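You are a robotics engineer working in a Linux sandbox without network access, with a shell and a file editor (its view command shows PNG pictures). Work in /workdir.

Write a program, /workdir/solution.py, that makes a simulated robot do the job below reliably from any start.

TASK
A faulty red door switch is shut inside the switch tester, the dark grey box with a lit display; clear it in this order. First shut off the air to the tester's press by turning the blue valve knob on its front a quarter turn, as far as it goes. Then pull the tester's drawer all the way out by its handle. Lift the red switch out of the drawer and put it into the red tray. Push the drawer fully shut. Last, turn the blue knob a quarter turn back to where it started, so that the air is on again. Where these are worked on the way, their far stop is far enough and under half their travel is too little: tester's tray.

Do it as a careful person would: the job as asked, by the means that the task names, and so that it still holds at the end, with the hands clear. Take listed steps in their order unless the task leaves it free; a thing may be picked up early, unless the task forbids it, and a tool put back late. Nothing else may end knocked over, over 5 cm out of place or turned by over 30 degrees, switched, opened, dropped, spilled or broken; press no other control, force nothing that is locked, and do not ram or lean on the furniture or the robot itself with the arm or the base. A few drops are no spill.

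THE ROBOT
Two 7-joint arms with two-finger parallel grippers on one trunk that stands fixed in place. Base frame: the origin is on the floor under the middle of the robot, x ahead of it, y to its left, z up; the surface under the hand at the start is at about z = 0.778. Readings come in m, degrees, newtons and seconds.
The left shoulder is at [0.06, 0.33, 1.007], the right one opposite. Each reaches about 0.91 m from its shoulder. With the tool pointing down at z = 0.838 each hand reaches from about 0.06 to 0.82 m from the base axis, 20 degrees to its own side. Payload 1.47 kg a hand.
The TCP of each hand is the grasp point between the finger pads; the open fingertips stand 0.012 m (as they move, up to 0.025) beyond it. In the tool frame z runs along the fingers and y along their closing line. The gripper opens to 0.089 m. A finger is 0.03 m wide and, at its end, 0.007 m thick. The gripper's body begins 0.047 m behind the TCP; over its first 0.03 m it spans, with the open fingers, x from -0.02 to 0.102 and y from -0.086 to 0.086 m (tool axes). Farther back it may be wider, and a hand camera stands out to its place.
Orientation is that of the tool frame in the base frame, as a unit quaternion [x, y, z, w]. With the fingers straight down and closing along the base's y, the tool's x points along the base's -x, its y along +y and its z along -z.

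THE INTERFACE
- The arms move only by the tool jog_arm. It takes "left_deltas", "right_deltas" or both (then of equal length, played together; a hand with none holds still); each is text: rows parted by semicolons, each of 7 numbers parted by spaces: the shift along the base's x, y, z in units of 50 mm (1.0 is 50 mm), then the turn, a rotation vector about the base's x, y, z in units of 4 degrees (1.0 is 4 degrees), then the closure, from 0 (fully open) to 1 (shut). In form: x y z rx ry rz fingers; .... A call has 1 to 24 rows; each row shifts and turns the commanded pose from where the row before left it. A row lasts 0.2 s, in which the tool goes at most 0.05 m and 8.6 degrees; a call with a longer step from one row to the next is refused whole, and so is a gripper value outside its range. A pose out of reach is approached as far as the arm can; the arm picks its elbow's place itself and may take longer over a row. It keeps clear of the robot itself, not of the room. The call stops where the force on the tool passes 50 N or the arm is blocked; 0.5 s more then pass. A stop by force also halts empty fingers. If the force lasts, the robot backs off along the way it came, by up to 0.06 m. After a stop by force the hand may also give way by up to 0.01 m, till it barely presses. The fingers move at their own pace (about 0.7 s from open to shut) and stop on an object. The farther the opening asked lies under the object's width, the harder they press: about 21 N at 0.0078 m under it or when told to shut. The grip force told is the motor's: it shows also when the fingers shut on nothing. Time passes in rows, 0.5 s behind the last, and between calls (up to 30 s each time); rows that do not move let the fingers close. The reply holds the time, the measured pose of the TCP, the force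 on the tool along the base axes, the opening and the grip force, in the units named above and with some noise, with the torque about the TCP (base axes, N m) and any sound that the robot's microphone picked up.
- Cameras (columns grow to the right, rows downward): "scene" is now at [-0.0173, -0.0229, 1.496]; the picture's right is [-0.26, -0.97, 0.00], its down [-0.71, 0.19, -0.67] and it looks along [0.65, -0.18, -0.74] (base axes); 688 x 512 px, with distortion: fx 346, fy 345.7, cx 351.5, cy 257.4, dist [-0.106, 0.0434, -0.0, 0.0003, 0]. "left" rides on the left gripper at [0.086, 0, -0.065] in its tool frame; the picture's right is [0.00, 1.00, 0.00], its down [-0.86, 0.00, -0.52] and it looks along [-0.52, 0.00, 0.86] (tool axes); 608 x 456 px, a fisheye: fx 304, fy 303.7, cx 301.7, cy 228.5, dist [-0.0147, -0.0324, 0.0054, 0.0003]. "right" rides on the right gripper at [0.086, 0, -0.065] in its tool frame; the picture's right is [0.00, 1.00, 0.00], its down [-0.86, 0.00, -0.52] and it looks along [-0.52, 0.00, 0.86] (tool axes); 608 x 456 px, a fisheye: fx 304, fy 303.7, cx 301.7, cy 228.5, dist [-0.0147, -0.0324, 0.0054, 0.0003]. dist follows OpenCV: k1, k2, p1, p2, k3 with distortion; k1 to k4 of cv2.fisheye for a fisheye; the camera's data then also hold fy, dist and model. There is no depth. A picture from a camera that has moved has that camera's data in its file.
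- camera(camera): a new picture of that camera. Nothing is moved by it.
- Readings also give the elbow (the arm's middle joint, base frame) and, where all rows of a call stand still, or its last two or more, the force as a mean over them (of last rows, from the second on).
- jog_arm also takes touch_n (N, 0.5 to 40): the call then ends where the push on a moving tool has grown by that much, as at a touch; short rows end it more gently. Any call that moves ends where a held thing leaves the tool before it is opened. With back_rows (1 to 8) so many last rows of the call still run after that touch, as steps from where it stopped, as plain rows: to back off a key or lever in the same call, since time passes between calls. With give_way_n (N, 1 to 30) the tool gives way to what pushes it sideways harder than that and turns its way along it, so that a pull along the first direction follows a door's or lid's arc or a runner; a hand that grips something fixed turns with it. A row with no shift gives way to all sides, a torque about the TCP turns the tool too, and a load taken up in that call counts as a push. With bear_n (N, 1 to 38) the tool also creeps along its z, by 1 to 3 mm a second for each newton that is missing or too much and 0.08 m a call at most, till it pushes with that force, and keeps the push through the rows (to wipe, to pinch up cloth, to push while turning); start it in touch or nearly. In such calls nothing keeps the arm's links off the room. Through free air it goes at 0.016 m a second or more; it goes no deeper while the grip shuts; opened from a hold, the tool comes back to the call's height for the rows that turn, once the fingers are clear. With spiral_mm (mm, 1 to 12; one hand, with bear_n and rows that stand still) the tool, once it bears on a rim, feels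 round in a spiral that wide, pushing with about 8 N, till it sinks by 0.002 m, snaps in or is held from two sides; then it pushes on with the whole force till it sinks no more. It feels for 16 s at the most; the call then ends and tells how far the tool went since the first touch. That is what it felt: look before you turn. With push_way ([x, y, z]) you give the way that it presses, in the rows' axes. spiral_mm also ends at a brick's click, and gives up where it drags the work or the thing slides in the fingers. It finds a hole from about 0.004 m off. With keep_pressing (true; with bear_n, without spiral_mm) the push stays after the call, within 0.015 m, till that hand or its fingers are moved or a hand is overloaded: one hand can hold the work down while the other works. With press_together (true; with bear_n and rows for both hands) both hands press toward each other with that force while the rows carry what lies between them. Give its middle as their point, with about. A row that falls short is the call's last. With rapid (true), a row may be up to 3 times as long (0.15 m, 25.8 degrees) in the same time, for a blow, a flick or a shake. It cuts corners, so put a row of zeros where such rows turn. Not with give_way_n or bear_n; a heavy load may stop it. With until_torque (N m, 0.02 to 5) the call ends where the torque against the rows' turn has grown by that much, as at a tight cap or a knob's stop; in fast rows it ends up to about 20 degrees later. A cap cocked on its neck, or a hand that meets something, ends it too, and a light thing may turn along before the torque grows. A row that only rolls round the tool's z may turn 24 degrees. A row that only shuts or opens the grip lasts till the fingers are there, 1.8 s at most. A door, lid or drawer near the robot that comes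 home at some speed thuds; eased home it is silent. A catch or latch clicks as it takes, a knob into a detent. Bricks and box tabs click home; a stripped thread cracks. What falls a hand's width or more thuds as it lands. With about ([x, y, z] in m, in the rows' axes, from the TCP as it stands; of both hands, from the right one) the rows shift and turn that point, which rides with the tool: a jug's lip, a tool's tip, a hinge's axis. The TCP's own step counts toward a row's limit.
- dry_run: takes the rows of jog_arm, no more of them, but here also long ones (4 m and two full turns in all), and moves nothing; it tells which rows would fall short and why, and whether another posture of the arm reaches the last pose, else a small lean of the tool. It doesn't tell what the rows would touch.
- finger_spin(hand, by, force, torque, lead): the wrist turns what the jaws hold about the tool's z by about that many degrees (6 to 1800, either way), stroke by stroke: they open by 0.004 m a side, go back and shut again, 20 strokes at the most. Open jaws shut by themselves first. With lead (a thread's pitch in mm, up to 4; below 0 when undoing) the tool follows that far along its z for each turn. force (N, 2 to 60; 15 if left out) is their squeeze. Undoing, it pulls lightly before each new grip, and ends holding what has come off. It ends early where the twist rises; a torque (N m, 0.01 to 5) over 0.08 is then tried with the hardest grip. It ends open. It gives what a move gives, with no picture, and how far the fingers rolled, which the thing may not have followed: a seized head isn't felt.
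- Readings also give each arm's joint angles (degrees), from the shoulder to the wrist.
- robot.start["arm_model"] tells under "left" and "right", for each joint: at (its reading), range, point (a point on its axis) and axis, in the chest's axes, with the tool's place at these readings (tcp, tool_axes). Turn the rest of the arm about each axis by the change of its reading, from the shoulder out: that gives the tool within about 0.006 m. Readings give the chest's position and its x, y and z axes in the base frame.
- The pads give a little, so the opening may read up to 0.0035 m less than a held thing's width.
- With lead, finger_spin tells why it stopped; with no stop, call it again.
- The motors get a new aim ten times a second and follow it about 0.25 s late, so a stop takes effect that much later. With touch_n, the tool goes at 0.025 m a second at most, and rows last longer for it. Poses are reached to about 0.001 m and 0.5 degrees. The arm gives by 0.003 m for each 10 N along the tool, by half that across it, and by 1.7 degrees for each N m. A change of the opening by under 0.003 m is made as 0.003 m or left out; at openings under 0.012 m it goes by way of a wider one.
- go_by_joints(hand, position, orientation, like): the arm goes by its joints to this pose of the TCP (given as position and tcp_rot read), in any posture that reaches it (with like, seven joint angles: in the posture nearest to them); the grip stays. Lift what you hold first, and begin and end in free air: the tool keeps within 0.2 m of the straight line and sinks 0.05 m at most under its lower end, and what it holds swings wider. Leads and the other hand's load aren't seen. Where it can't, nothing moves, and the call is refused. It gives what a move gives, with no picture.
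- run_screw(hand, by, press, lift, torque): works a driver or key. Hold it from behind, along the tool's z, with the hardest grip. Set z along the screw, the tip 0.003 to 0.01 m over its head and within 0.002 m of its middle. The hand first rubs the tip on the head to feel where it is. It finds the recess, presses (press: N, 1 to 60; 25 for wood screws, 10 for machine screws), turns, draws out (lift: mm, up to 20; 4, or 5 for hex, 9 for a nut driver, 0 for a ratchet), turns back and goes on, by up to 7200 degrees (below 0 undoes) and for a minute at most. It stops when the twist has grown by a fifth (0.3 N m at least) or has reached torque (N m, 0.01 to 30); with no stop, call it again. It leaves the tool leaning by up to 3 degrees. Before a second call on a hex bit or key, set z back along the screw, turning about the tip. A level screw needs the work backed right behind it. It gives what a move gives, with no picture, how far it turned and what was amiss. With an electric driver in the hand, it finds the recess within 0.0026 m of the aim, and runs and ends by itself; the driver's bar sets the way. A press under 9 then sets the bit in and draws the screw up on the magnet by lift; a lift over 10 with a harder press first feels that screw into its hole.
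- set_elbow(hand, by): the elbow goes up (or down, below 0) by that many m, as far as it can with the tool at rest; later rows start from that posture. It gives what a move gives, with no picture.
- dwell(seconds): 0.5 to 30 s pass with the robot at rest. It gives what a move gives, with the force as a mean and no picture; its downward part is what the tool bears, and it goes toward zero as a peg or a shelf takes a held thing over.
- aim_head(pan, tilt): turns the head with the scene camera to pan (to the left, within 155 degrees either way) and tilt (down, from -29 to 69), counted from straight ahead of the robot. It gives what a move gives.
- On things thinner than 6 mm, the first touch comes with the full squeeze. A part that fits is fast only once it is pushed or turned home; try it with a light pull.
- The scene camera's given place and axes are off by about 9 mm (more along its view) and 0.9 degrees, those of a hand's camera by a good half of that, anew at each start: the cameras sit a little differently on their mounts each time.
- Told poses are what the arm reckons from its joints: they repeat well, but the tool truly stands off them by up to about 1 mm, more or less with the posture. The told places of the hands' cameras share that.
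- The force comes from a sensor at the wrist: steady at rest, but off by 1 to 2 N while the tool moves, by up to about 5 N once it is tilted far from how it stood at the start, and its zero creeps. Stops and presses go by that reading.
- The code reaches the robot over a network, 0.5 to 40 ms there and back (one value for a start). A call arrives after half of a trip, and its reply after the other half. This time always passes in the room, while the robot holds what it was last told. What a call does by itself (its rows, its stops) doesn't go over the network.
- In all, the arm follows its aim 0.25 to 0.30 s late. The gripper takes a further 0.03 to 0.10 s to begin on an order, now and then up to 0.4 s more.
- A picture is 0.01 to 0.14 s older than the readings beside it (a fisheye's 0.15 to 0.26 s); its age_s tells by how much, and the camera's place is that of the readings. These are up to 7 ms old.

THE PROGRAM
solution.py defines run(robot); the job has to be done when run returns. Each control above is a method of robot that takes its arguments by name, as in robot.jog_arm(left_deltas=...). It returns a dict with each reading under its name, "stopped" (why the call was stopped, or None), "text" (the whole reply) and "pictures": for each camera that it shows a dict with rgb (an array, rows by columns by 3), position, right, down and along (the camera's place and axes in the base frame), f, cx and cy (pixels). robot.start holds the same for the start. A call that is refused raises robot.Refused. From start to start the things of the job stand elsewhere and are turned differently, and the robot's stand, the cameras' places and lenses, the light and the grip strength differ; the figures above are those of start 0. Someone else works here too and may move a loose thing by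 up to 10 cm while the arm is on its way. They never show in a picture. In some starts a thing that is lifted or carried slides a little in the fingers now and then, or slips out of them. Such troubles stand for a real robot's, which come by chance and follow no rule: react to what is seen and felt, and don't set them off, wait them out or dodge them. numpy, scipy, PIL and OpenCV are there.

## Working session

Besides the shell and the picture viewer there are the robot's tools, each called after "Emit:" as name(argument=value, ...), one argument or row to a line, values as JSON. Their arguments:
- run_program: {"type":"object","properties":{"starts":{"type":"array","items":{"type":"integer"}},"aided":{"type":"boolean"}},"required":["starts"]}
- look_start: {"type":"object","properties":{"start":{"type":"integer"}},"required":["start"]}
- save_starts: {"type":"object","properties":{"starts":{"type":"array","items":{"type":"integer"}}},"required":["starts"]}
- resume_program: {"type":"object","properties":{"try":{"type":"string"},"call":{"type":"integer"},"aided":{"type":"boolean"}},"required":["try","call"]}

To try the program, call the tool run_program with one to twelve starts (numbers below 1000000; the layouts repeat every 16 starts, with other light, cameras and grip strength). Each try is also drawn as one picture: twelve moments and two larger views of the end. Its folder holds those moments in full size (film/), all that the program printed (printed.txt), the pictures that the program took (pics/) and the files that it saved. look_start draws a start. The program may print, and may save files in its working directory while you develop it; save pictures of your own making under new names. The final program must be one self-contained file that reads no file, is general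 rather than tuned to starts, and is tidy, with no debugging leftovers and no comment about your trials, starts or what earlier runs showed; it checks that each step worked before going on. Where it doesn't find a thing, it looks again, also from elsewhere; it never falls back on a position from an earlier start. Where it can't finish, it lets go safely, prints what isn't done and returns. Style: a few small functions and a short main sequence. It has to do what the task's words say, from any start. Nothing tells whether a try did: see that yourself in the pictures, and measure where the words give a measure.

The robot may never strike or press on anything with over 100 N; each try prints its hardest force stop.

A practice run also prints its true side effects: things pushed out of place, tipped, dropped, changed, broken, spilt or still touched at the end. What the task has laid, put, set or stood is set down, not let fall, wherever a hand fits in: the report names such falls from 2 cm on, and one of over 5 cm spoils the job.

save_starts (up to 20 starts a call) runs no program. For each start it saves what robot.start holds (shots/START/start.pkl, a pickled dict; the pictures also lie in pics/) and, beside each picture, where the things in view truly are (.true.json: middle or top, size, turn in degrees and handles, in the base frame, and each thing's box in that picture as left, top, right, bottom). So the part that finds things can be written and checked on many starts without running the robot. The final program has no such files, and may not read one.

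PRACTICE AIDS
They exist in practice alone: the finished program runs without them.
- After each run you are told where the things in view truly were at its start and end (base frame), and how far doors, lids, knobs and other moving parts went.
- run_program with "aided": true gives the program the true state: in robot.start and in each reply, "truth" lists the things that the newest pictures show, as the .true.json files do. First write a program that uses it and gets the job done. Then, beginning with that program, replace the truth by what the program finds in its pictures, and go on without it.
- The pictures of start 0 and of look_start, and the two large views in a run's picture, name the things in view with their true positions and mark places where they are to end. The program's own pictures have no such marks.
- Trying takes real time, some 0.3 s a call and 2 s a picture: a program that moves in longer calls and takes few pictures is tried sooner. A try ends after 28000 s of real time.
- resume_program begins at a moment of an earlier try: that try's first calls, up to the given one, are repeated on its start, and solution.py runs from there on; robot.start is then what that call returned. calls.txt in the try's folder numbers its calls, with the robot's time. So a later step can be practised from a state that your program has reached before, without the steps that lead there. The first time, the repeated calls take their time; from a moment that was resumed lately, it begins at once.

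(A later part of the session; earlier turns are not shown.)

Emit:
run_program(
  starts=[304,305,306,307,308,309,310,311,312,313,314,315],
)

```text
start 304: the program ran to its end; ended at 157 s after 90 calls; force stops 0; side effects: none; picture: runs/016_start304/film.png
truly, at the start (base frame, m): tester's air valve middle [0.758, -0.355, 0.968], turned to 90.0 degrees (shut 0.0, open 90.0); tester's tray middle [0.853, -0.252, 0.837], slid to 0.0 (shut 0.0, open 0.19); red reject tray middle [0.304, -0.104, 0.8], turned 77.0 degrees; bare door switch middle [0.621, 0.122, 0.832], turned 157.0 degrees; bare door switch middle [0.627, 0.1, 0.821], turned 91.0 degrees; bare door switch middle [0.599, 0.058, 0.788], turned -33.0 degrees; tester's power switch middle [0.758, -0.145, 0.968], turned to 90.0 degrees (shut 0.0, open 90.0); bare door switch middle [0.598, 0.099, 0.805], turned -63.0 degrees; bare door switch middle [0.554, 0.132, 0.798], turned -52.0 degrees; bare door switch middle [0.622, 0.113, 0.811], turned -64.0 degrees; bare door switch middle [0.684, 0.099, 0.839], turned 37.0 degrees; bare door switch middle [0.642, 0.066, 0.803], turned 83.0 degrees; rubber cover middle [0.564, -0.149, 0.791], turned -90.0 degrees; covered door switch middle [0.581, -0.149, 0.791], turned -90.0 degrees; bare door switch middle [0.637, 0.138, 0.818], turned -88.0 degrees; bare door switch middle [0.686, 0.057, 0.82], turned 35.0 degrees
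truly, at the end (base frame, m): tester's air valve middle [0.758, -0.355, 0.968], turned to 90.0 degrees (shut 0.0, open 90.0); tester's tray middle [0.853, -0.252, 0.837], slid to -0.0 (shut 0.0, open 0.19); red master switch middle [0.308, -0.104, 0.793], turned -90.0 degrees; red reject tray middle [0.304, -0.104, 0.8], turned 77.0 degrees; count reset button middle [0.765, -0.285, 0.968], slid to -0.0 (shut 0.0, open 0.004); start button middle [0.765, -0.215, 0.968], slid to -0.0 (shut 0.0, open 0.004); tester's power switch middle [0.758, -0.145, 0.968], turned to 90.0 degrees (shut 0.0, open 90.0); green OK tray middle [0.58, -0.415, 0.802], turned -90.0 degrees; rubber cover middle [0.564, -0.149, 0.791], turned -90.0 degrees; rubber cover middle [0.609, -0.157, 0.791], turned -90.0 degrees; covered door switch middle [0.581, -0.149, 0.791], turned -90.0 degrees; covered door switch middle [0.626, -0.157, 0.791], turned -90.0 degrees; cover's boot middle [0.599, -0.143, 0.791], slid to 0.0 (shut 0.0, open 0.004); cover's boot middle [0.554, -0.135, 0.791], slid to 0.0 (shut 0.0, open 0.004); bare door switch middle [0.725, -0.049, 0.801], turned -74.0 degrees; bare door switch middle [0.74, -0.024, 0.811], turned -67.0 degrees
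truly, parts that move: tester's air valve turns from 0 (shut) to 90 (open) degrees: 90 at the start, -0 to 90 on the way, 90 at the end; tester's tray slides from 0 (shut) to 190 (open) mm: 0 at the start, 0 to 190 on the way, -0 at the end; tester's power switch turns from 0 (shut) to 90 (open) degrees: 90 at the start, 90 to 90 on the way, 90 at the end; count reset button slides from 0 (shut) to 4 (open) mm: -0 at the start, -0 to -0 on the way, -0 at the end; start button slides from 0 (shut) to 4 (open) mm: -0 at the start, -0 to -0 on the way, -0 at the end; cover's boot slides from 0 (shut) to 4 (open) mm: 0 at the start, 0 to 0 on the way, 0 at the end; switch plunger slides from 0 (shut) to 8 (open) mm: 0 at the start, 0 to 0.1 on the way, 0.1 at the end; tester's ram slides from 0 (shut) to 27 (open) mm: -0 at the start, -0 to -0 on the way, -0 at the end

start 305: the program ran to its end; ended at 150 s after 89 calls; force stops 0; side effects: none; picture: runs/016_start305/film.png
truly, at the start (base frame, m): tester's air valve middle [0.808, 0.095, 0.968], turned to 90.0 degrees (shut 0.0, open 90.0); tester's tray middle [0.903, 0.198, 0.837], slid to 0.0 (shut 0.0, open 0.19); red reject tray middle [0.43, 0.355, 0.8], turned -144.0 degrees
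truly, at the end (base frame, m): tester's air valve middle [0.808, 0.095, 0.968], turned to 90.0 degrees (shut 0.0, open 90.0); tester's tray middle [0.903, 0.198, 0.837], slid to -0.0 (shut 0.0, open 0.19); red master switch middle [0.432, 0.354, 0.793], turned -124.0 degrees; red reject tray middle [0.431, 0.355, 0.8], turned -144.0 degrees; count reset button middle [0.815, 0.165, 0.968], slid to -0.0 (shut 0.0, open 0.004); start button middle [0.815, 0.235, 0.968], slid to -0.0 (shut 0.0, open 0.004); tester's power switch middle [0.808, 0.305, 0.968], turned to 90.0 degrees (shut 0.0, open 90.0); green OK tray middle [0.63, 0.035, 0.802], turned -90.0 degrees; rubber cover middle [0.614, 0.301, 0.791], turned -90.0 degrees; rubber cover middle [0.659, 0.293, 0.791], turned -90.0 degrees; covered door switch middle [0.631, 0.301, 0.791], turned -90.0 degrees; covered door switch middle [0.676, 0.293, 0.791], turned -90.0 degrees; rubber cover middle [0.418, 0.363, 0.793], turned -124.0 degrees; bare door switch middle [0.775, 0.401, 0.801], turned -74.0 degrees; bare door switch middle [0.79, 0.426, 0.811], turned -67.0 degrees; bare door switch middle [0.807, 0.398, 0.788], turned 12.0 degrees
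truly, parts that move: tester's air valve turns from 0 (shut) to 90 (open) degrees: 90 at the start, -0 to 90 on the way, 90 at the end; tester's tray slides from 0 (shut) to 190 (open) mm: 0 at the start, 0 to 190 on the way, -0 at the end; start button slides from 0 (shut) to 4 (open) mm: -0 at the start, -0 to -0 on the way, -0 at the end; count reset button slides from 0 (shut) to 4 (open) mm: -0 at the start, -0 to -0 on the way, -0 at the end; tester's power switch turns from 0 (shut) to 90 (open) degrees: 90 at the start, 90 to 90 on the way, 90 at the end; cover's boot slides from 0 (shut) to 4 (open) mm: 0 at the start, 0 to 0 on the way, 0 at the end; switch plunger slides from 0 (shut) to 8 (open) mm: 0 at the start, 0 to 0.1 on the way, 0 at the end; tester's ram slides from 0 (shut) to 27 (open) mm: -0 at the start, -0 to -0 on the way, -0 at the end

start 306: the program ran to its end; ended at 145 s after 89 calls; force stops 0; side effects: none; picture: runs/016_start306/film.png
truly, at the start (base frame, m): tester's air valve middle [0.758, 0.045, 0.968], turned to 90.0 degrees (shut 0.0, open 90.0); tester's tray middle [0.853, 0.147, 0.837], slid to 0.0 (shut 0.0, open 0.19); red reject tray middle [0.379, 0.155, 0.8], turned -160.0 degrees
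truly, at the end (base frame, m): tester's air valve middle [0.758, 0.045, 0.968], turned to 90.0 degrees (shut 0.0, open 90.0); tester's tray middle [0.853, 0.147, 0.837], slid to 0.0 (shut 0.0, open 0.19); red master switch middle [0.383, 0.15, 0.791], turned -139.0 degrees; red reject tray middle [0.379, 0.155, 0.8], turned -160.0 degrees; count reset button middle [0.765, 0.115, 0.968], slid to -0.0 (shut 0.0, open 0.004); start button middle [0.765, 0.185, 0.968], slid to -0.0 (shut 0.0, open 0.004); tester's power switch middle [0.758, 0.255, 0.968], turned to 90.0 degrees (shut 0.0, open 90.0); green OK tray middle [0.58, -0.015, 0.802], turned -90.0 degrees; rubber cover middle [0.564, 0.251, 0.791], turned -90.0 degrees; rubber cover middle [0.609, 0.243, 0.791], turned -90.0 degrees; covered door switch middle [0.581, 0.251, 0.791], turned -90.0 degrees; covered door switch middle [0.626, 0.243, 0.791], turned -90.0 degrees; rubber cover middle [0.373, 0.163, 0.794], turned -139.0 degrees; bare door switch middle [0.725, 0.351, 0.801], turned -74.0 degrees; bare door switch middle [0.758, 0.348, 0.788], turned 12.0 degrees; bare door switch middle [0.677, 0.411, 0.8], turned 40.0 degrees
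truly, parts that move: tester's air valve turns from 0 (shut) to 90 (open) degrees: 90 at the start, -0 to 90 on the way, 90 at the end; tester's tray slides from 0 (shut) to 190 (open) mm: 0 at the start, 0 to 190 on the way, 0 at the end; count reset button slides from 0 (shut) to 4 (open) mm: -0 at the start, -0 to -0 on the way, -0 at the end; start button slides from 0 (shut) to 4 (open) mm: -0 at the start, -0 to -0 on the way, -0 at the end; tester's power switch turns from 0 (shut) to 90 (open) degrees: 90 at the start, 90 to 90 on the way, 90 at the end; cover's boot slides from 0 (shut) to 4 (open) mm: 0 at the start, 0 to 0 on the way, 0 at the end; switch plunger slides from 0 (shut) to 8 (open) mm: 0 at the start, 0 to 0.1 on the way, 0.1 at the end; tester's ram slides from 0 (shut) to 27 (open) mm: -0 at the start, -0 to -0 on the way, -0 at the end

start 307: the program ran to its end; ended at 146 s after 90 calls; force stops 0; side effects: none; picture: runs/016_start307/film.png
truly, at the start (base frame, m): tester's air valve middle [0.808, 0.095, 0.968], turned to 90.0 degrees (shut 0.0, open 90.0); tester's tray middle [0.903, 0.197, 0.837], slid to 0.0 (shut 0.0, open 0.19); red reject tray middle [0.424, 0.307, 0.8], turned 121.0 degrees; green OK tray middle [0.63, 0.035, 0.802], turned -90.0 degrees; count reset button middle [0.815, 0.165, 0.968], slid to -0.0 (shut 0.0, open 0.004); parts scale tare button middle [0.719, -0.175, 0.799], slid to -0.0 (shut 0.0, open 0.002)
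truly, at the end (base frame, m): tester's air valve middle [0.808, 0.095, 0.968], turned to 90.0 degrees (shut 0.0, open 90.0); tester's tray middle [0.903, 0.197, 0.837], slid to 0.0 (shut 0.0, open 0.19); red master switch middle [0.426, 0.306, 0.793], turned -79.0 degrees; red reject tray middle [0.424, 0.307, 0.8], turned 121.0 degrees; count reset button middle [0.815, 0.165, 0.968], slid to -0.0 (shut 0.0, open 0.004); start button middle [0.815, 0.235, 0.968], slid to -0.0 (shut 0.0, open 0.004); tester's power switch middle [0.808, 0.305, 0.968], turned to 90.0 degrees (shut 0.0, open 90.0); green OK tray middle [0.63, 0.035, 0.802], turned -90.0 degrees; rubber cover middle [0.614, 0.301, 0.791], turned -90.0 degrees; rubber cover middle [0.659, 0.293, 0.791], turned -90.0 degrees; covered door switch middle [0.631, 0.301, 0.791], turned -90.0 degrees; covered door switch middle [0.676, 0.293, 0.791], turned -90.0 degrees; rubber cover middle [0.409, 0.303, 0.793], turned -79.0 degrees; bare door switch middle [0.775, 0.401, 0.801], turned -74.0 degrees; bare door switch middle [0.79, 0.426, 0.811], turned -67.0 degrees; bare door switch middle [0.808, 0.398, 0.788], turned 12.0 degrees
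truly, parts that move: tester's air valve turns from 0 (shut) to 90 (open) degrees: 90 at the start, -0 to 90 on the way, 90 at the end; tester's tray slides from 0 (shut) to 190 (open) mm: 0 at the start, 0 to 190 on the way, 0 at the end; count reset button slides from 0 (shut) to 4 (open) mm: -0 at the start, -0 to -0 on the way, -0 at the end; parts scale tare button slides from 0 (shut) to 2 (open) mm: -0 at the start, -0 to -0 on the way, -0 at the end; start button slides from 0 (shut) to 4 (open) mm: -0 at the start, -0 to -0 on the way, -0 at the end; tester's power switch turns from 0 (shut) to 90 (open) degrees: 90 at the start, 90 to 90 on the way, 90 at the end; cover's boot slides from 0 (shut) to 4 (open) mm: 0 at the start, 0 to 0 on the way, 0 at the end; switch plunger slides from 0 (shut) to 8 (open) mm: 0 at the start, 0 to 0.1 on the way, 0.1 at the end

start 308: the program ran to its end; ended at 150 s after 91 calls; force stops 0; side effects: none; picture: runs/016_start308/film.png
truly, at the start (base frame, m): tester's air valve middle [0.908, 0.095, 0.968], turned to 90.0 degrees (shut 0.0, open 90.0); tester's tray middle [1.003, 0.197, 0.837], slid to 0.0 (shut 0.0, open 0.19); red reject tray middle [0.457, 0.169, 0.8], turned 41.0 degrees
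truly, at the end (base frame, m): tester's air valve middle [0.908, 0.095, 0.968], turned to 90.0 degrees (shut 0.0, open 90.0); tester's tray middle [1.003, 0.197, 0.837], slid to 0.0 (shut 0.0, open 0.19); red master switch middle [0.454, 0.172, 0.791], turned -119.0 degrees; red reject tray middle [0.458, 0.168, 0.8], turned 41.0 degrees; count reset button middle [0.915, 0.165, 0.968], slid to -0.0 (shut 0.0, open 0.004); start button middle [0.915, 0.235, 0.968], slid to -0.0 (shut 0.0, open 0.004); tester's power switch middle [0.908, 0.305, 0.968], turned to 90.0 degrees (shut 0.0, open 90.0); green OK tray middle [0.73, 0.035, 0.802], turned -90.0 degrees; rubber cover middle [0.759, 0.293, 0.791], turned -90.0 degrees; rubber cover middle [0.714, 0.301, 0.791], turned -90.0 degrees; covered door switch middle [0.731, 0.301, 0.791], turned -90.0 degrees; covered door switch middle [0.776, 0.293, 0.791], turned -90.0 degrees; rubber cover middle [0.439, 0.18, 0.794], turned -119.0 degrees; bare door switch middle [0.875, 0.401, 0.801], turned -74.0 degrees; bare door switch middle [0.89, 0.426, 0.811], turned -67.0 degrees; bare door switch middle [0.908, 0.398, 0.788], turned 12.0 degrees
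truly, parts that move: tester's air valve turns from 0 (shut) to 90 (open) degrees: 90 at the start, -0 to 90 on the way, 90 at the end; tester's tray slides from 0 (shut) to 190 (open) mm: 0 at the start, 0 to 190 on the way, 0 at the end; start button slides from 0 (shut) to 4 (open) mm: -0 at the start, -0 to -0 on the way, -0 at the end; count reset button slides from 0 (shut) to 4 (open) mm: -0 at the start, -0 to -0 on the way, -0 at the end; tester's power switch turns from 0 (shut) to 90 (open) degrees: 90 at the start, 90 to 90 on the way, 90 at the end; cover's boot slides from 0 (shut) to 4 (open) mm: 0 at the start, 0 to 0 on the way, 0 at the end; switch plunger slides from 0 (shut) to 8 (open) mm: 0 at the start, 0 to 0.1 on the way, 0.1 at the end; tester's ram slides from 0 (shut) to 27 (open) mm: -0 at the start, -0 to -0 on the way, -0 at the end

start 309: the program ran to its end; ended at 153 s after 90 calls; force stops 0; side effects: none; picture: runs/016_start309/film.png
truly, at the start (base frame, m): tester's air valve middle [0.758, 0.145, 0.968], turned to 90.0 degrees (shut 0.0, open 90.0); tester's tray middle [0.853, 0.247, 0.837], slid to 0.0 (shut 0.0, open 0.19); red reject tray middle [0.295, 0.225, 0.8], turned -138.0 degrees
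truly, at the end (base frame, m): tester's air valve middle [0.758, 0.145, 0.968], turned to 90.0 degrees (shut 0.0, open 90.0); tester's tray middle [0.853, 0.247, 0.837], slid to -0.0 (shut 0.0, open 0.19); red master switch middle [0.299, 0.224, 0.793], turned -117.0 degrees; red reject tray middle [0.296, 0.225, 0.8], turned -138.0 degrees; count reset button middle [0.765, 0.215, 0.968], slid to -0.0 (shut 0.0, open 0.004); start button middle [0.765, 0.285, 0.968], slid to -0.0 (shut 0.0, open 0.004); tester's power switch middle [0.758, 0.355, 0.968], turned to 90.0 degrees (shut 0.0, open 90.0); green OK tray middle [0.58, 0.085, 0.802], turned -90.0 degrees; rubber cover middle [0.564, 0.351, 0.791], turned -90.0 degrees; rubber cover middle [0.609, 0.343, 0.791], turned -90.0 degrees; covered door switch middle [0.581, 0.351, 0.791], turned -90.0 degrees; covered door switch middle [0.626, 0.343, 0.791], turned -90.0 degrees; rubber cover middle [0.284, 0.231, 0.793], turned -117.0 degrees; bare door switch middle [0.725, 0.451, 0.801], turned -74.0 degrees; bare door switch middle [0.74, 0.476, 0.811], turned -67.0 degrees; bare door switch middle [0.758, 0.448, 0.788], turned 12.0 degrees
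truly, parts that move: tester's air valve turns from 0 (shut) to 90 (open) degrees: 90 at the start, -0 to 90 on the way, 90 at the end; tester's tray slides from 0 (shut) to 190 (open) mm: 0 at the start, 0 to 190 on the way, -0 at the end; start button slides from 0 (shut) to 4 (open) mm: -0 at the start, -0 to -0 on the way, -0 at the end; count reset button slides from 0 (shut) to 4 (open) mm: -0 at the start, -0 to -0 on the way, -0 at the end; tester's power switch turns from 0 (shut) to 90 (open) degrees: 90 at the start, 90 to 90 on the way, 90 at the end; cover's boot slides from 0 (shut) to 4 (open) mm: 0 at the start, 0 to 0 on the way, 0 at the end; switch plunger slides from 0 (shut) to 8 (open) mm: 0 at the start, 0 to 0.1 on the way, 0.1 at the end; tester's ram slides from 0 (shut) to 27 (open) mm: -0 at the start, -0 to -0 on the way, -0 at the end

start 310: the program ran to its end; ended at 161 s after 90 calls; force stops 0; side effects: none; picture: runs/016_start310/film.png
truly, at the start (base frame, m): tester's air valve middle [0.758, -0.355, 0.968], turned to 90.0 degrees (shut 0.0, open 90.0); tester's tray middle [0.853, -0.252, 0.837], slid to 0.0 (shut 0.0, open 0.19); red reject tray middle [0.382, -0.235, 0.8], turned -76.0 degrees; green OK tray middle [0.58, -0.415, 0.802], turned -90.0 degrees; rubber cover middle [0.564, -0.149, 0.791], turned -90.0 degrees; bare door switch middle [0.554, 0.132, 0.798], turned -52.0 degrees; parts scale tare button middle [0.669, -0.625, 0.799], slid to -0.0 (shut 0.0, open 0.002); covered door switch middle [0.581, -0.149, 0.791], turned -90.0 degrees; switch plunger middle [0.535, 0.137, 0.786], slid to 0.0001 (shut 0.0, open 0.008); bare door switch middle [0.599, 0.058, 0.788], turned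 -33.0 degrees; bare door switch middle [0.621, 0.122, 0.832], turned 157.0 degrees; tester's power switch middle [0.758, -0.145, 0.968], turned to 90.0 degrees (shut 0.0, open 90.0); bare door switch middle [0.627, 0.1, 0.821], turned 91.0 degrees; bare door switch middle [0.598, 0.099, 0.805], turned -63.0 degrees; bare door switch middle [0.622, 0.113, 0.811], turned -64.0 degrees; bare door switch middle [0.642, 0.066, 0.803], turned 83.0 degrees
truly, at the end (base frame, m): tester's air valve middle [0.758, -0.355, 0.968], turned to 90.0 degrees (shut 0.0, open 90.0); tester's tray middle [0.853, -0.252, 0.837], slid to -0.0 (shut 0.0, open 0.19); red master switch middle [0.383, -0.235, 0.793], turned -89.0 degrees; red reject tray middle [0.382, -0.235, 0.8], turned -76.0 degrees; count reset button middle [0.765, -0.285, 0.968], slid to -0.0 (shut 0.0, open 0.004); start button middle [0.765, -0.215, 0.968], slid to -0.0 (shut 0.0, open 0.004); tester's power switch middle [0.758, -0.145, 0.968], turned to 90.0 degrees (shut 0.0, open 90.0); green OK tray middle [0.58, -0.415, 0.802], turned -90.0 degrees; rubber cover middle [0.564, -0.149, 0.791], turned -90.0 degrees; rubber cover middle [0.609, -0.157, 0.791], turned -90.0 degrees; covered door switch middle [0.581, -0.149, 0.791], turned -90.0 degrees; covered door switch middle [0.626, -0.157, 0.791], turned -90.0 degrees; cover's boot middle [0.599, -0.143, 0.791], slid to 0.0 (shut 0.0, open 0.004); cover's boot middle [0.554, -0.135, 0.791], slid to 0.0 (shut 0.0, open 0.004); rubber cover middle [0.366, -0.235, 0.793], turned -89.0 degrees; bare door switch middle [0.725, -0.049, 0.801], turned -74.0 degrees
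truly, parts that move: tester's air valve turns from 0 (shut) to 90 (open) degrees: 90 at the start, -0 to 90 on the way, 90 at the end; tester's tray slides from 0 (shut) to 190 (open) mm: 0 at the start, 0 to 190 on the way, -0 at the end; parts scale tare button slides from 0 (shut) to 2 (open) mm: -0 at the start, -0 to -0 on the way, -0 at the end; switch plunger slides from 0 (shut) to 8 (open) mm: 0.1 at the start, 0 to 0.1 on the way, 0.1 at the end; tester's power switch turns from 0 (shut) to 90 (open) degrees: 90 at the start, 90 to 90 on the way, 90 at the end; start button slides from 0 (shut) to 4 (open) mm: -0 at the start, -0 to -0 on the way, -0 at the end; count reset button slides from 0 (shut) to 4 (open) mm: -0 at the start, -0 to -0 on the way, -0 at the end; cover's boot slides from 0 (shut) to 4 (open) mm: 0 at the start, 0 to 0 on the way, 0 at the end

start 311: the program ran to its end; ended at 147 s after 90 calls; force stops 0; side effects: none; picture: runs/016_start311/film.png
truly, at the start (base frame, m): tester's air valve middle [0.808, 0.195, 0.968], turned to 90.0 degrees (shut 0.0, open 90.0); tester's tray middle [0.903, 0.297, 0.837], slid to 0.0 (shut 0.0, open 0.19); red reject tray middle [0.404, 0.077, 0.8], turned 95.0 degrees; green OK tray middle [0.63, 0.135, 0.802], turned -90.0 degrees; parts scale tare button middle [0.719, -0.075, 0.799], slid to -0.0 (shut 0.0, open 0.002)
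truly, at the end (base frame, m): tester's air valve middle [0.808, 0.195, 0.968], turned to 90.0 degrees (shut 0.0, open 90.0); tester's tray middle [0.903, 0.297, 0.837], slid to -0.0 (shut 0.0, open 0.19); red master switch middle [0.405, 0.077, 0.793], turned -89.0 degrees; red reject tray middle [0.405, 0.077, 0.8], turned 95.0 degrees; count reset button middle [0.815, 0.265, 0.968], slid to -0.0 (shut 0.0, open 0.004); start button middle [0.815, 0.335, 0.968], slid to -0.0 (shut 0.0, open 0.004); tester's power switch middle [0.808, 0.405, 0.968], turned to 90.0 degrees (shut 0.0, open 90.0); green OK tray middle [0.63, 0.135, 0.802], turned -90.0 degrees; rubber cover middle [0.614, 0.401, 0.791], turned -90.0 degrees; rubber cover middle [0.659, 0.393, 0.791], turned -90.0 degrees; covered door switch middle [0.631, 0.401, 0.791], turned -90.0 degrees; covered door switch middle [0.676, 0.393, 0.791], turned -90.0 degrees; rubber cover middle [0.388, 0.077, 0.793], turned -89.0 degrees; bare door switch middle [0.775, 0.501, 0.801], turned -74.0 degrees; bare door switch middle [0.79, 0.526, 0.811], turned -67.0 degrees; bare door switch middle [0.808, 0.498, 0.788], turned 12.0 degrees
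truly, parts that move: tester's air valve turns from 0 (shut) to 90 (open) degrees: 90 at the start, -0 to 90 on the way, 90 at the end; tester's tray slides from 0 (shut) to 190 (open) mm: 0 at the start, 0 to 190 on the way, -0 at the end; parts scale tare button slides from 0 (shut) to 2 (open) mm: -0 at the start, -0 to -0 on the way, -0 at the end; count reset button slides from 0 (shut) to 4 (open) mm: -0 at the start, -0 to -0 on the way, -0 at the end; start button slides from 0 (shut) to 4 (open) mm: -0 at the start, -0 to -0 on the way, -0 at the end; tester's power switch turns from 0 (shut) to 90 (open) degrees: 90 at the start, 90 to 90 on the way, 90 at the end; cover's boot slides from 0 (shut) to 4 (open) mm: 0 at the start, 0 to 0 on the way, 0 at the end; switch plunger slides from 0 (shut) to 8 (open) mm: 0 at the start, 0 to 0.1 on the way, -0 at the end

start 312: the program ran to its end; ended at 150 s after 90 calls; force stops 0; side effects: none; picture: runs/016_start312/film.png
truly, at the start (base frame, m): tester's air valve middle [0.758, 0.045, 0.968], turned to 90.0 degrees (shut 0.0, open 90.0); tester's tray middle [0.853, 0.148, 0.837], slid to 0.0 (shut 0.0, open 0.19); red reject tray middle [0.379, 0.066, 0.8], turned -170.0 degrees; rubber cover middle [0.564, 0.251, 0.791], turned -90.0 degrees; covered door switch middle [0.581, 0.251, 0.791], turned -90.0 degrees
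truly, at the end (base frame, m): tester's air valve middle [0.758, 0.045, 0.968], turned to 90.0 degrees (shut 0.0, open 90.0); tester's tray middle [0.853, 0.148, 0.837], slid to -0.0 (shut 0.0, open 0.19); red master switch middle [0.383, 0.065, 0.791], turned -149.0 degrees; red reject tray middle [0.379, 0.066, 0.8], turned -170.0 degrees; count reset button middle [0.765, 0.115, 0.968], slid to -0.0 (shut 0.0, open 0.004); start button middle [0.765, 0.185, 0.968], slid to -0.0 (shut 0.0, open 0.004); tester's power switch middle [0.758, 0.255, 0.968], turned to 90.0 degrees (shut 0.0, open 90.0); green OK tray middle [0.58, -0.015, 0.802], turned -90.0 degrees; rubber cover middle [0.564, 0.251, 0.791], turned -90.0 degrees; rubber cover middle [0.609, 0.243, 0.791], turned -90.0 degrees; covered door switch middle [0.581, 0.251, 0.791], turned -90.0 degrees; covered door switch middle [0.626, 0.243, 0.791], turned -90.0 degrees; rubber cover middle [0.375, 0.079, 0.794], turned -149.0 degrees; bare door switch middle [0.725, 0.351, 0.801], turned -74.0 degrees; bare door switch middle [0.757, 0.348, 0.788], turned 12.0 degrees; bare door switch middle [0.677, 0.411, 0.8], turned 40.0 degrees
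truly, parts that move: tester's air valve turns from 0 (shut) to 90 (open) degrees: 90 at the start, -0 to 90 on the way, 90 at the end; tester's tray slides from 0 (shut) to 190 (open) mm: 0 at the start, 0 to 190 on the way, -0 at the end; start button slides from 0 (shut) to 4 (open) mm: -0 at the start, -0 to -0 on the way, -0 at the end; count reset button slides from 0 (shut) to 4 (open) mm: -0 at the start, -0 to -0 on the way, -0 at the end; tester's power switch turns from 0 (shut) to 90 (open) degrees: 90 at the start, 90 to 90 on the way, 90 at the end; cover's boot slides from 0 (shut) to 4 (open) mm: 0 at the start, 0 to 0 on the way, 0 at the end; switch plunger slides from 0 (shut) to 8 (open) mm: 0 at the start, 0 to 0.1 on the way, 0.1 at the end; tester's ram slides from 0 (shut) to 27 (open) mm: -0 at the start, -0 to -0 on the way, -0 at the end

start 313: the program ran to its end; ended at 151 s after 90 calls; force stops 0; side effects: none; picture: runs/016_start313/film.png
truly, at the start (base frame, m): tester's air valve middle [0.758, -0.255, 0.968], turned to 90.0 degrees (shut 0.0, open 90.0); tester's tray middle [0.853, -0.152, 0.837], slid to 0.0 (shut 0.0, open 0.19); red reject tray middle [0.369, -0.187, 0.8], turned 137.0 degrees
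truly, at the end (base frame, m): tester's air valve middle [0.758, -0.255, 0.968], turned to 90.0 degrees (shut 0.0, open 90.0); tester's tray middle [0.853, -0.152, 0.837], slid to -0.0 (shut 0.0, open 0.19); red master switch middle [0.372, -0.186, 0.793], turned -63.0 degrees; red reject tray middle [0.369, -0.187, 0.8], turned 137.0 degrees; count reset button middle [0.765, -0.185, 0.968], slid to -0.0 (shut 0.0, open 0.004); start button middle [0.765, -0.115, 0.968], slid to -0.0 (shut 0.0, open 0.004); tester's power switch middle [0.758, -0.045, 0.968], turned to 90.0 degrees (shut 0.0, open 90.0); green OK tray middle [0.58, -0.315, 0.802], turned -90.0 degrees; rubber cover middle [0.564, -0.049, 0.791], turned -90.0 degrees; rubber cover middle [0.609, -0.057, 0.791], turned -90.0 degrees; covered door switch middle [0.581, -0.049, 0.791], turned -90.0 degrees; covered door switch middle [0.626, -0.057, 0.791], turned -90.0 degrees; cover's boot middle [0.599, -0.043, 0.791], slid to 0.0 (shut 0.0, open 0.004); cover's boot middle [0.554, -0.035, 0.791], slid to 0.0 (shut 0.0, open 0.004); rubber cover middle [0.357, -0.193, 0.793], turned -63.0 degrees; bare door switch middle [0.725, 0.051, 0.801], turned -74.0 degrees
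truly, parts that move: tester's air valve turns from 0 (shut) to 90 (open) degrees: 90 at the start, -0 to 90 on the way, 90 at the end; tester's tray slides from 0 (shut) to 190 (open) mm: 0 at the start, 0 to 190 on the way, -0 at the end; count reset button slides from 0 (shut) to 4 (open) mm: -0 at the start, -0 to -0 on the way, -0 at the end; start button slides from 0 (shut) to 4 (open) mm: -0 at the start, -0 to -0 on the way, -0 at the end; tester's power switch turns from 0 (shut) to 90 (open) degrees: 90 at the start, 90 to 90 on the way, 90 at the end; cover's boot slides from 0 (shut) to 4 (open) mm: 0 at the start, 0 to 0 on the way, 0 at the end; switch plunger slides from 0 (shut) to 8 (open) mm: 0 at the start, 0 to 0.1 on the way, -0 at the end; tester's ram slides from 0 (shut) to 27 (open) mm: -0 at the start, -0 to -0 on the way, -0 at the end

start 314: the program ran to its end; ended at 149 s after 89 calls; force stops 0; side effects: none; picture: runs/016_start314/film.png
truly, at the start (base frame, m): tester's air valve middle [0.808, 0.095, 0.968], turned to 90.0 degrees (shut 0.0, open 90.0); tester's tray middle [0.903, 0.197, 0.837], slid to 0.0 (shut 0.0, open 0.19); red reject tray middle [0.35, 0.281, 0.8], turned -138.0 degrees
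truly, at the end (base frame, m): tester's air valve middle [0.808, 0.095, 0.968], turned to 90.0 degrees (shut 0.0, open 90.0); tester's tray middle [0.903, 0.197, 0.837], slid to 0.0 (shut 0.0, open 0.19); red master switch middle [0.353, 0.281, 0.793], turned -118.0 degrees; red reject tray middle [0.35, 0.281, 0.8], turned -138.0 degrees; count reset button middle [0.815, 0.165, 0.968], slid to -0.0 (shut 0.0, open 0.004); start button middle [0.815, 0.235, 0.968], slid to -0.0 (shut 0.0, open 0.004); tester's power switch middle [0.808, 0.305, 0.968], turned to 90.0 degrees (shut 0.0, open 90.0); green OK tray middle [0.63, 0.035, 0.802], turned -90.0 degrees; rubber cover middle [0.614, 0.301, 0.791], turned -90.0 degrees; rubber cover middle [0.659, 0.293, 0.791], turned -90.0 degrees; covered door switch middle [0.631, 0.301, 0.791], turned -90.0 degrees; covered door switch middle [0.676, 0.293, 0.791], turned -90.0 degrees; bare door switch middle [0.775, 0.401, 0.801], turned -74.0 degrees; rubber cover middle [0.337, 0.289, 0.793], turned -118.0 degrees; bare door switch middle [0.79, 0.426, 0.811], turned -67.0 degrees; bare door switch middle [0.808, 0.398, 0.788], turned 12.0 degrees
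truly, parts that move: tester's air valve turns from 0 (shut) to 90 (open) degrees: 90 at the start, -0 to 90 on the way, 90 at the end; tester's tray slides from 0 (shut) to 190 (open) mm: 0 at the start, 0 to 190 on the way, 0 at the end; start button slides from 0 (shut) to 4 (open) mm: -0 at the start, -0 to -0 on the way, -0 at the end; count reset button slides from 0 (shut) to 4 (open) mm: -0 at the start, -0 to -0 on the way, -0 at the end; tester's power switch turns from 0 (shut) to 90 (open) degrees: 90 at the start, 90 to 90 on the way, 90 at the end; cover's boot slides from 0 (shut) to 4 (open) mm: 0 at the start, 0 to 0 on the way, 0 at the end; switch plunger slides from 0 (shut) to 8 (open) mm: 0 at the start, 0 to 0.1 on the way, 0.1 at the end; tester's ram slides from 0 (shut) to 27 (open) mm: -0 at the start, -0 to -0 on the way, -0 at the end

start 315: the program ran to its end; ended at 147 s after 89 calls; force stops 0; side effects: none; picture: runs/016_start315/film.png
truly, at the start (base frame, m): tester's air valve middle [0.758, 0.045, 0.968], turned to 90.0 degrees (shut 0.0, open 90.0); tester's tray middle [0.853, 0.147, 0.837], slid to 0.0 (shut 0.0, open 0.19); red reject tray middle [0.414, -0.045, 0.8], turned 105.0 degrees; green OK tray middle [0.58, -0.015, 0.802], turned -90.0 degrees
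truly, at the end (base frame, m): tester's air valve middle [0.758, 0.045, 0.968], turned to 90.0 degrees (shut 0.0, open 90.0); tester's tray middle [0.853, 0.147, 0.837], slid to -0.0 (shut 0.0, open 0.19); red master switch middle [0.417, -0.048, 0.791], turned -90.0 degrees; red reject tray middle [0.414, -0.046, 0.8], turned 105.0 degrees; count reset button middle [0.765, 0.115, 0.968], slid to -0.0 (shut 0.0, open 0.004); start button middle [0.765, 0.185, 0.968], slid to -0.0 (shut 0.0, open 0.004); tester's power switch middle [0.758, 0.255, 0.968], turned to 90.0 degrees (shut 0.0, open 90.0); green OK tray middle [0.58, -0.015, 0.802], turned -90.0 degrees; rubber cover middle [0.564, 0.251, 0.791], turned -90.0 degrees; rubber cover middle [0.609, 0.243, 0.791], turned -90.0 degrees; covered door switch middle [0.581, 0.251, 0.791], turned -90.0 degrees; covered door switch middle [0.626, 0.243, 0.791], turned -90.0 degrees; rubber cover middle [0.4, -0.048, 0.794], turned -90.0 degrees; bare door switch middle [0.725, 0.351, 0.801], turned -74.0 degrees; bare door switch middle [0.758, 0.348, 0.788], turned 12.0 degrees; bare door switch middle [0.677, 0.411, 0.8], turned 40.0 degrees
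truly, parts that move: tester's air valve turns from 0 (shut) to 90 (open) degrees: 90 at the start, -0 to 90 on the way, 90 at the end; tester's tray slides from 0 (shut) to 190 (open) mm: 0 at the start, 0 to 190 on the way, -0 at the end; start button slides from 0 (shut) to 4 (open) mm: -0 at the start, -0 to -0 on the way, -0 at the end; count reset button slides from 0 (shut) to 4 (open) mm: -0 at the start, -0 to -0 on the way, -0 at the end; tester's power switch turns from 0 (shut) to 90 (open) degrees: 90 at the start, 90 to 90 on the way, 90 at the end; cover's boot slides from 0 (shut) to 4 (open) mm: 0 at the start, 0 to 0 on the way, 0 at the end; switch plunger slides from 0 (shut) to 8 (open) mm: 0 at the start, 0 to 0.1 on the way, -0 at the end; tester's ram slides from 0 (shut) to 27 (open) mm: -0 at the start, -0 to -0 on the way, -0 at the end
```

View /workdir/runs/016_start308/film.png

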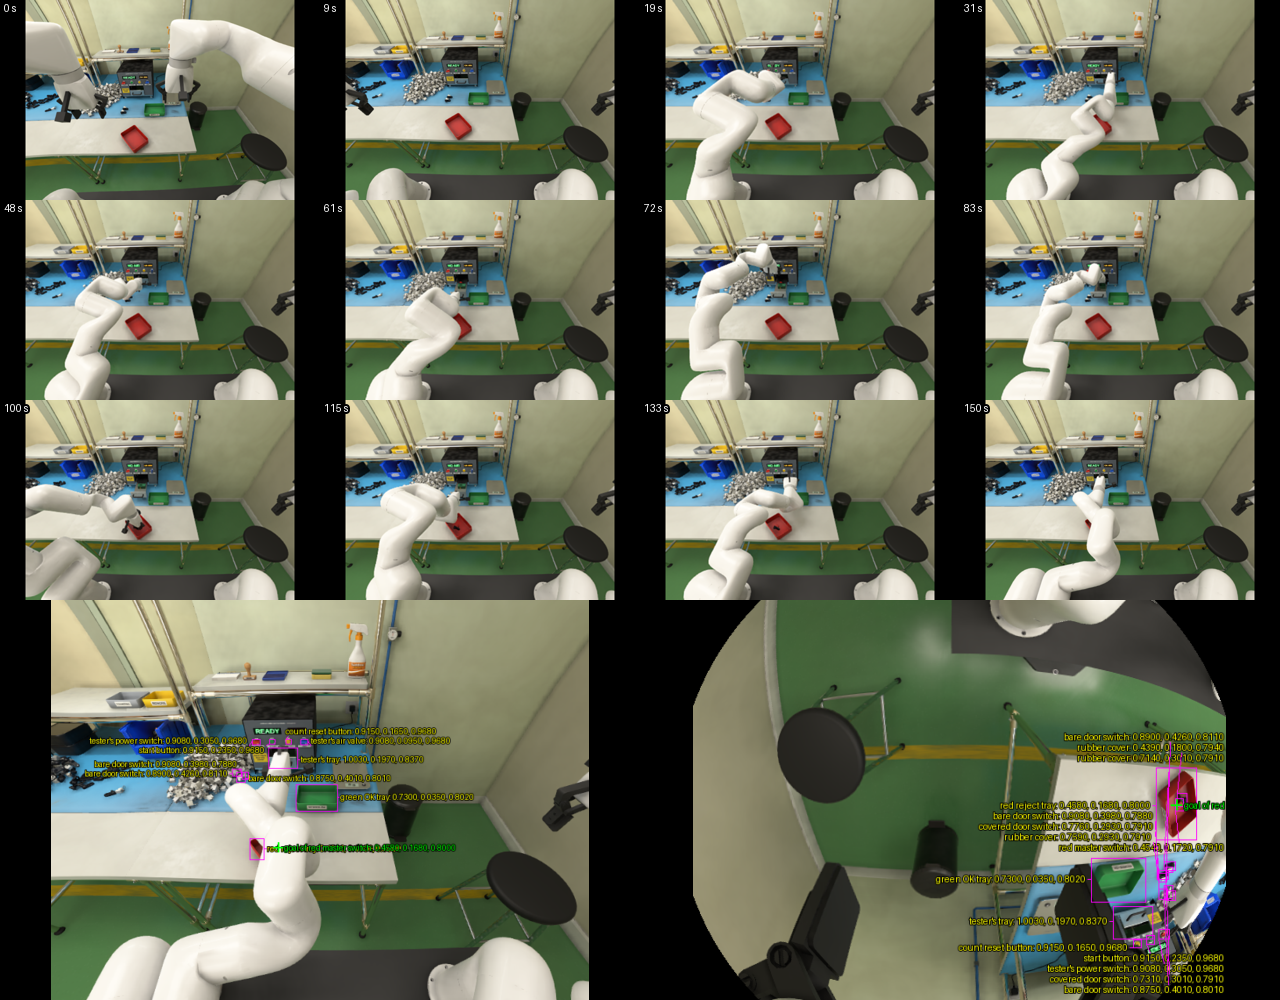

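```bash
cd /workdir && wc -c runs/016_*/printed.txt; grep -h -o "stopped[^|]*" runs/016_start308/calls.txt | head; sed -n 1,95p runs/016_start308/calls.txt | cut -c1-110
```

```text
0 runs/016_start304/printed.txt
0 runs/016_start305/printed.txt
0 runs/016_start306/printed.txt
0 runs/016_start307/printed.txt
0 runs/016_start308/printed.txt
0 runs/016_start309/printed.txt
0 runs/016_start310/printed.txt
0 runs/016_start311/printed.txt
0 runs/016_start312/printed.txt
0 runs/016_start313/printed.txt
0 runs/016_start314/printed.txt
0 runs/016_start315/printed.txt
0 total
1 2.0 s jog_arm
2 2.8 s go_by_joints
3 6.2 s jog_arm
4 6.9 s go_by_joints
5 8.0 s aim_head
6 9.0 s dwell
7 9.0 s camera
8 14.1 s go_by_joints
9 14.8 s jog_arm
10 15.9 s dwell
11 15.9 s camera
12 18.1 s jog_arm
13 19.2 s dwell
14 19.2 s camera
15 23.6 s jog_arm
16 24.7 s dwell
17 24.7 s camera
18 26.4 s jog_arm
19 27.5 s dwell
20 27.5 s camera
21 29.2 s jog_arm
22 30.6 s jog_arm
23 32.2 s jog_arm
24 33.3 s jog_arm
25 34.1 s jog_arm
26 39.4 s jog_arm
27 40.3 s jog_arm
28 42.3 s jog_arm
29 43.4 s dwell
30 43.4 s camera
31 47.5 s jog_arm
32 50.9 s jog_arm
33 52.0 s jog_arm
34 52.7 s jog_arm
35 61.4 s jog_arm
36 62.1 s jog_arm
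37 63.9 s jog_arm
38 65.2 s jog_arm
39 66.5 s jog_arm
40 69.6 s go_by_joints
41 70.7 s jog_arm
42 71.8 s dwell
43 71.8 s camera
44 73.1 s jog_arm
45 74.2 s dwell
46 74.2 s camera
47 76.1 s dry_run
48 76.1 s dry_run
49 76.1 s dry_run
50 77.1 s jog_arm
51 78.3 s jog_arm
52 81.7 s jog_arm
53 83.3 s jog_arm
54 85.7 s jog_arm
55 87.6 s jog_arm
56 87.6 s dry_run
57 91.8 s jog_arm
58 92.9 s dwell
59 92.9 s camera
60 92.9 s dry_run
61 94.3 s jog_arm
62 95.4 s dwell
63 95.4 s camera
64 99.6 s jog_arm
65 100.7 s jog_arm
66 102.3 s jog_arm
67 102.3 s dry_run
68 103.6 s jog_arm
69 104.7 s dwell
70 104.7 s camera
71 108.5 s go_by_joints
72 111.9 s jog_arm
73 114.2 s jog_arm
74 115.1 s jog_arm
75 115.9 s jog_arm
76 124.5 s jog_arm
77 125.2 s jog_arm
78 127.2 s jog_arm
79 128.3 s jog_arm
80 129.7 s jog_arm
81 133.0 s jog_arm
82 134.4 s jog_arm
83 137.3 s jog_arm
84 138.5 s jog_arm
85 139.2 s jog_arm
86 144.5 s jog_arm
87 145.7 s jog_arm
88 147.2 s jog_arm
89 148.3 s dwell
90 148.3 s camera
91 149.8 s jog_arm
```

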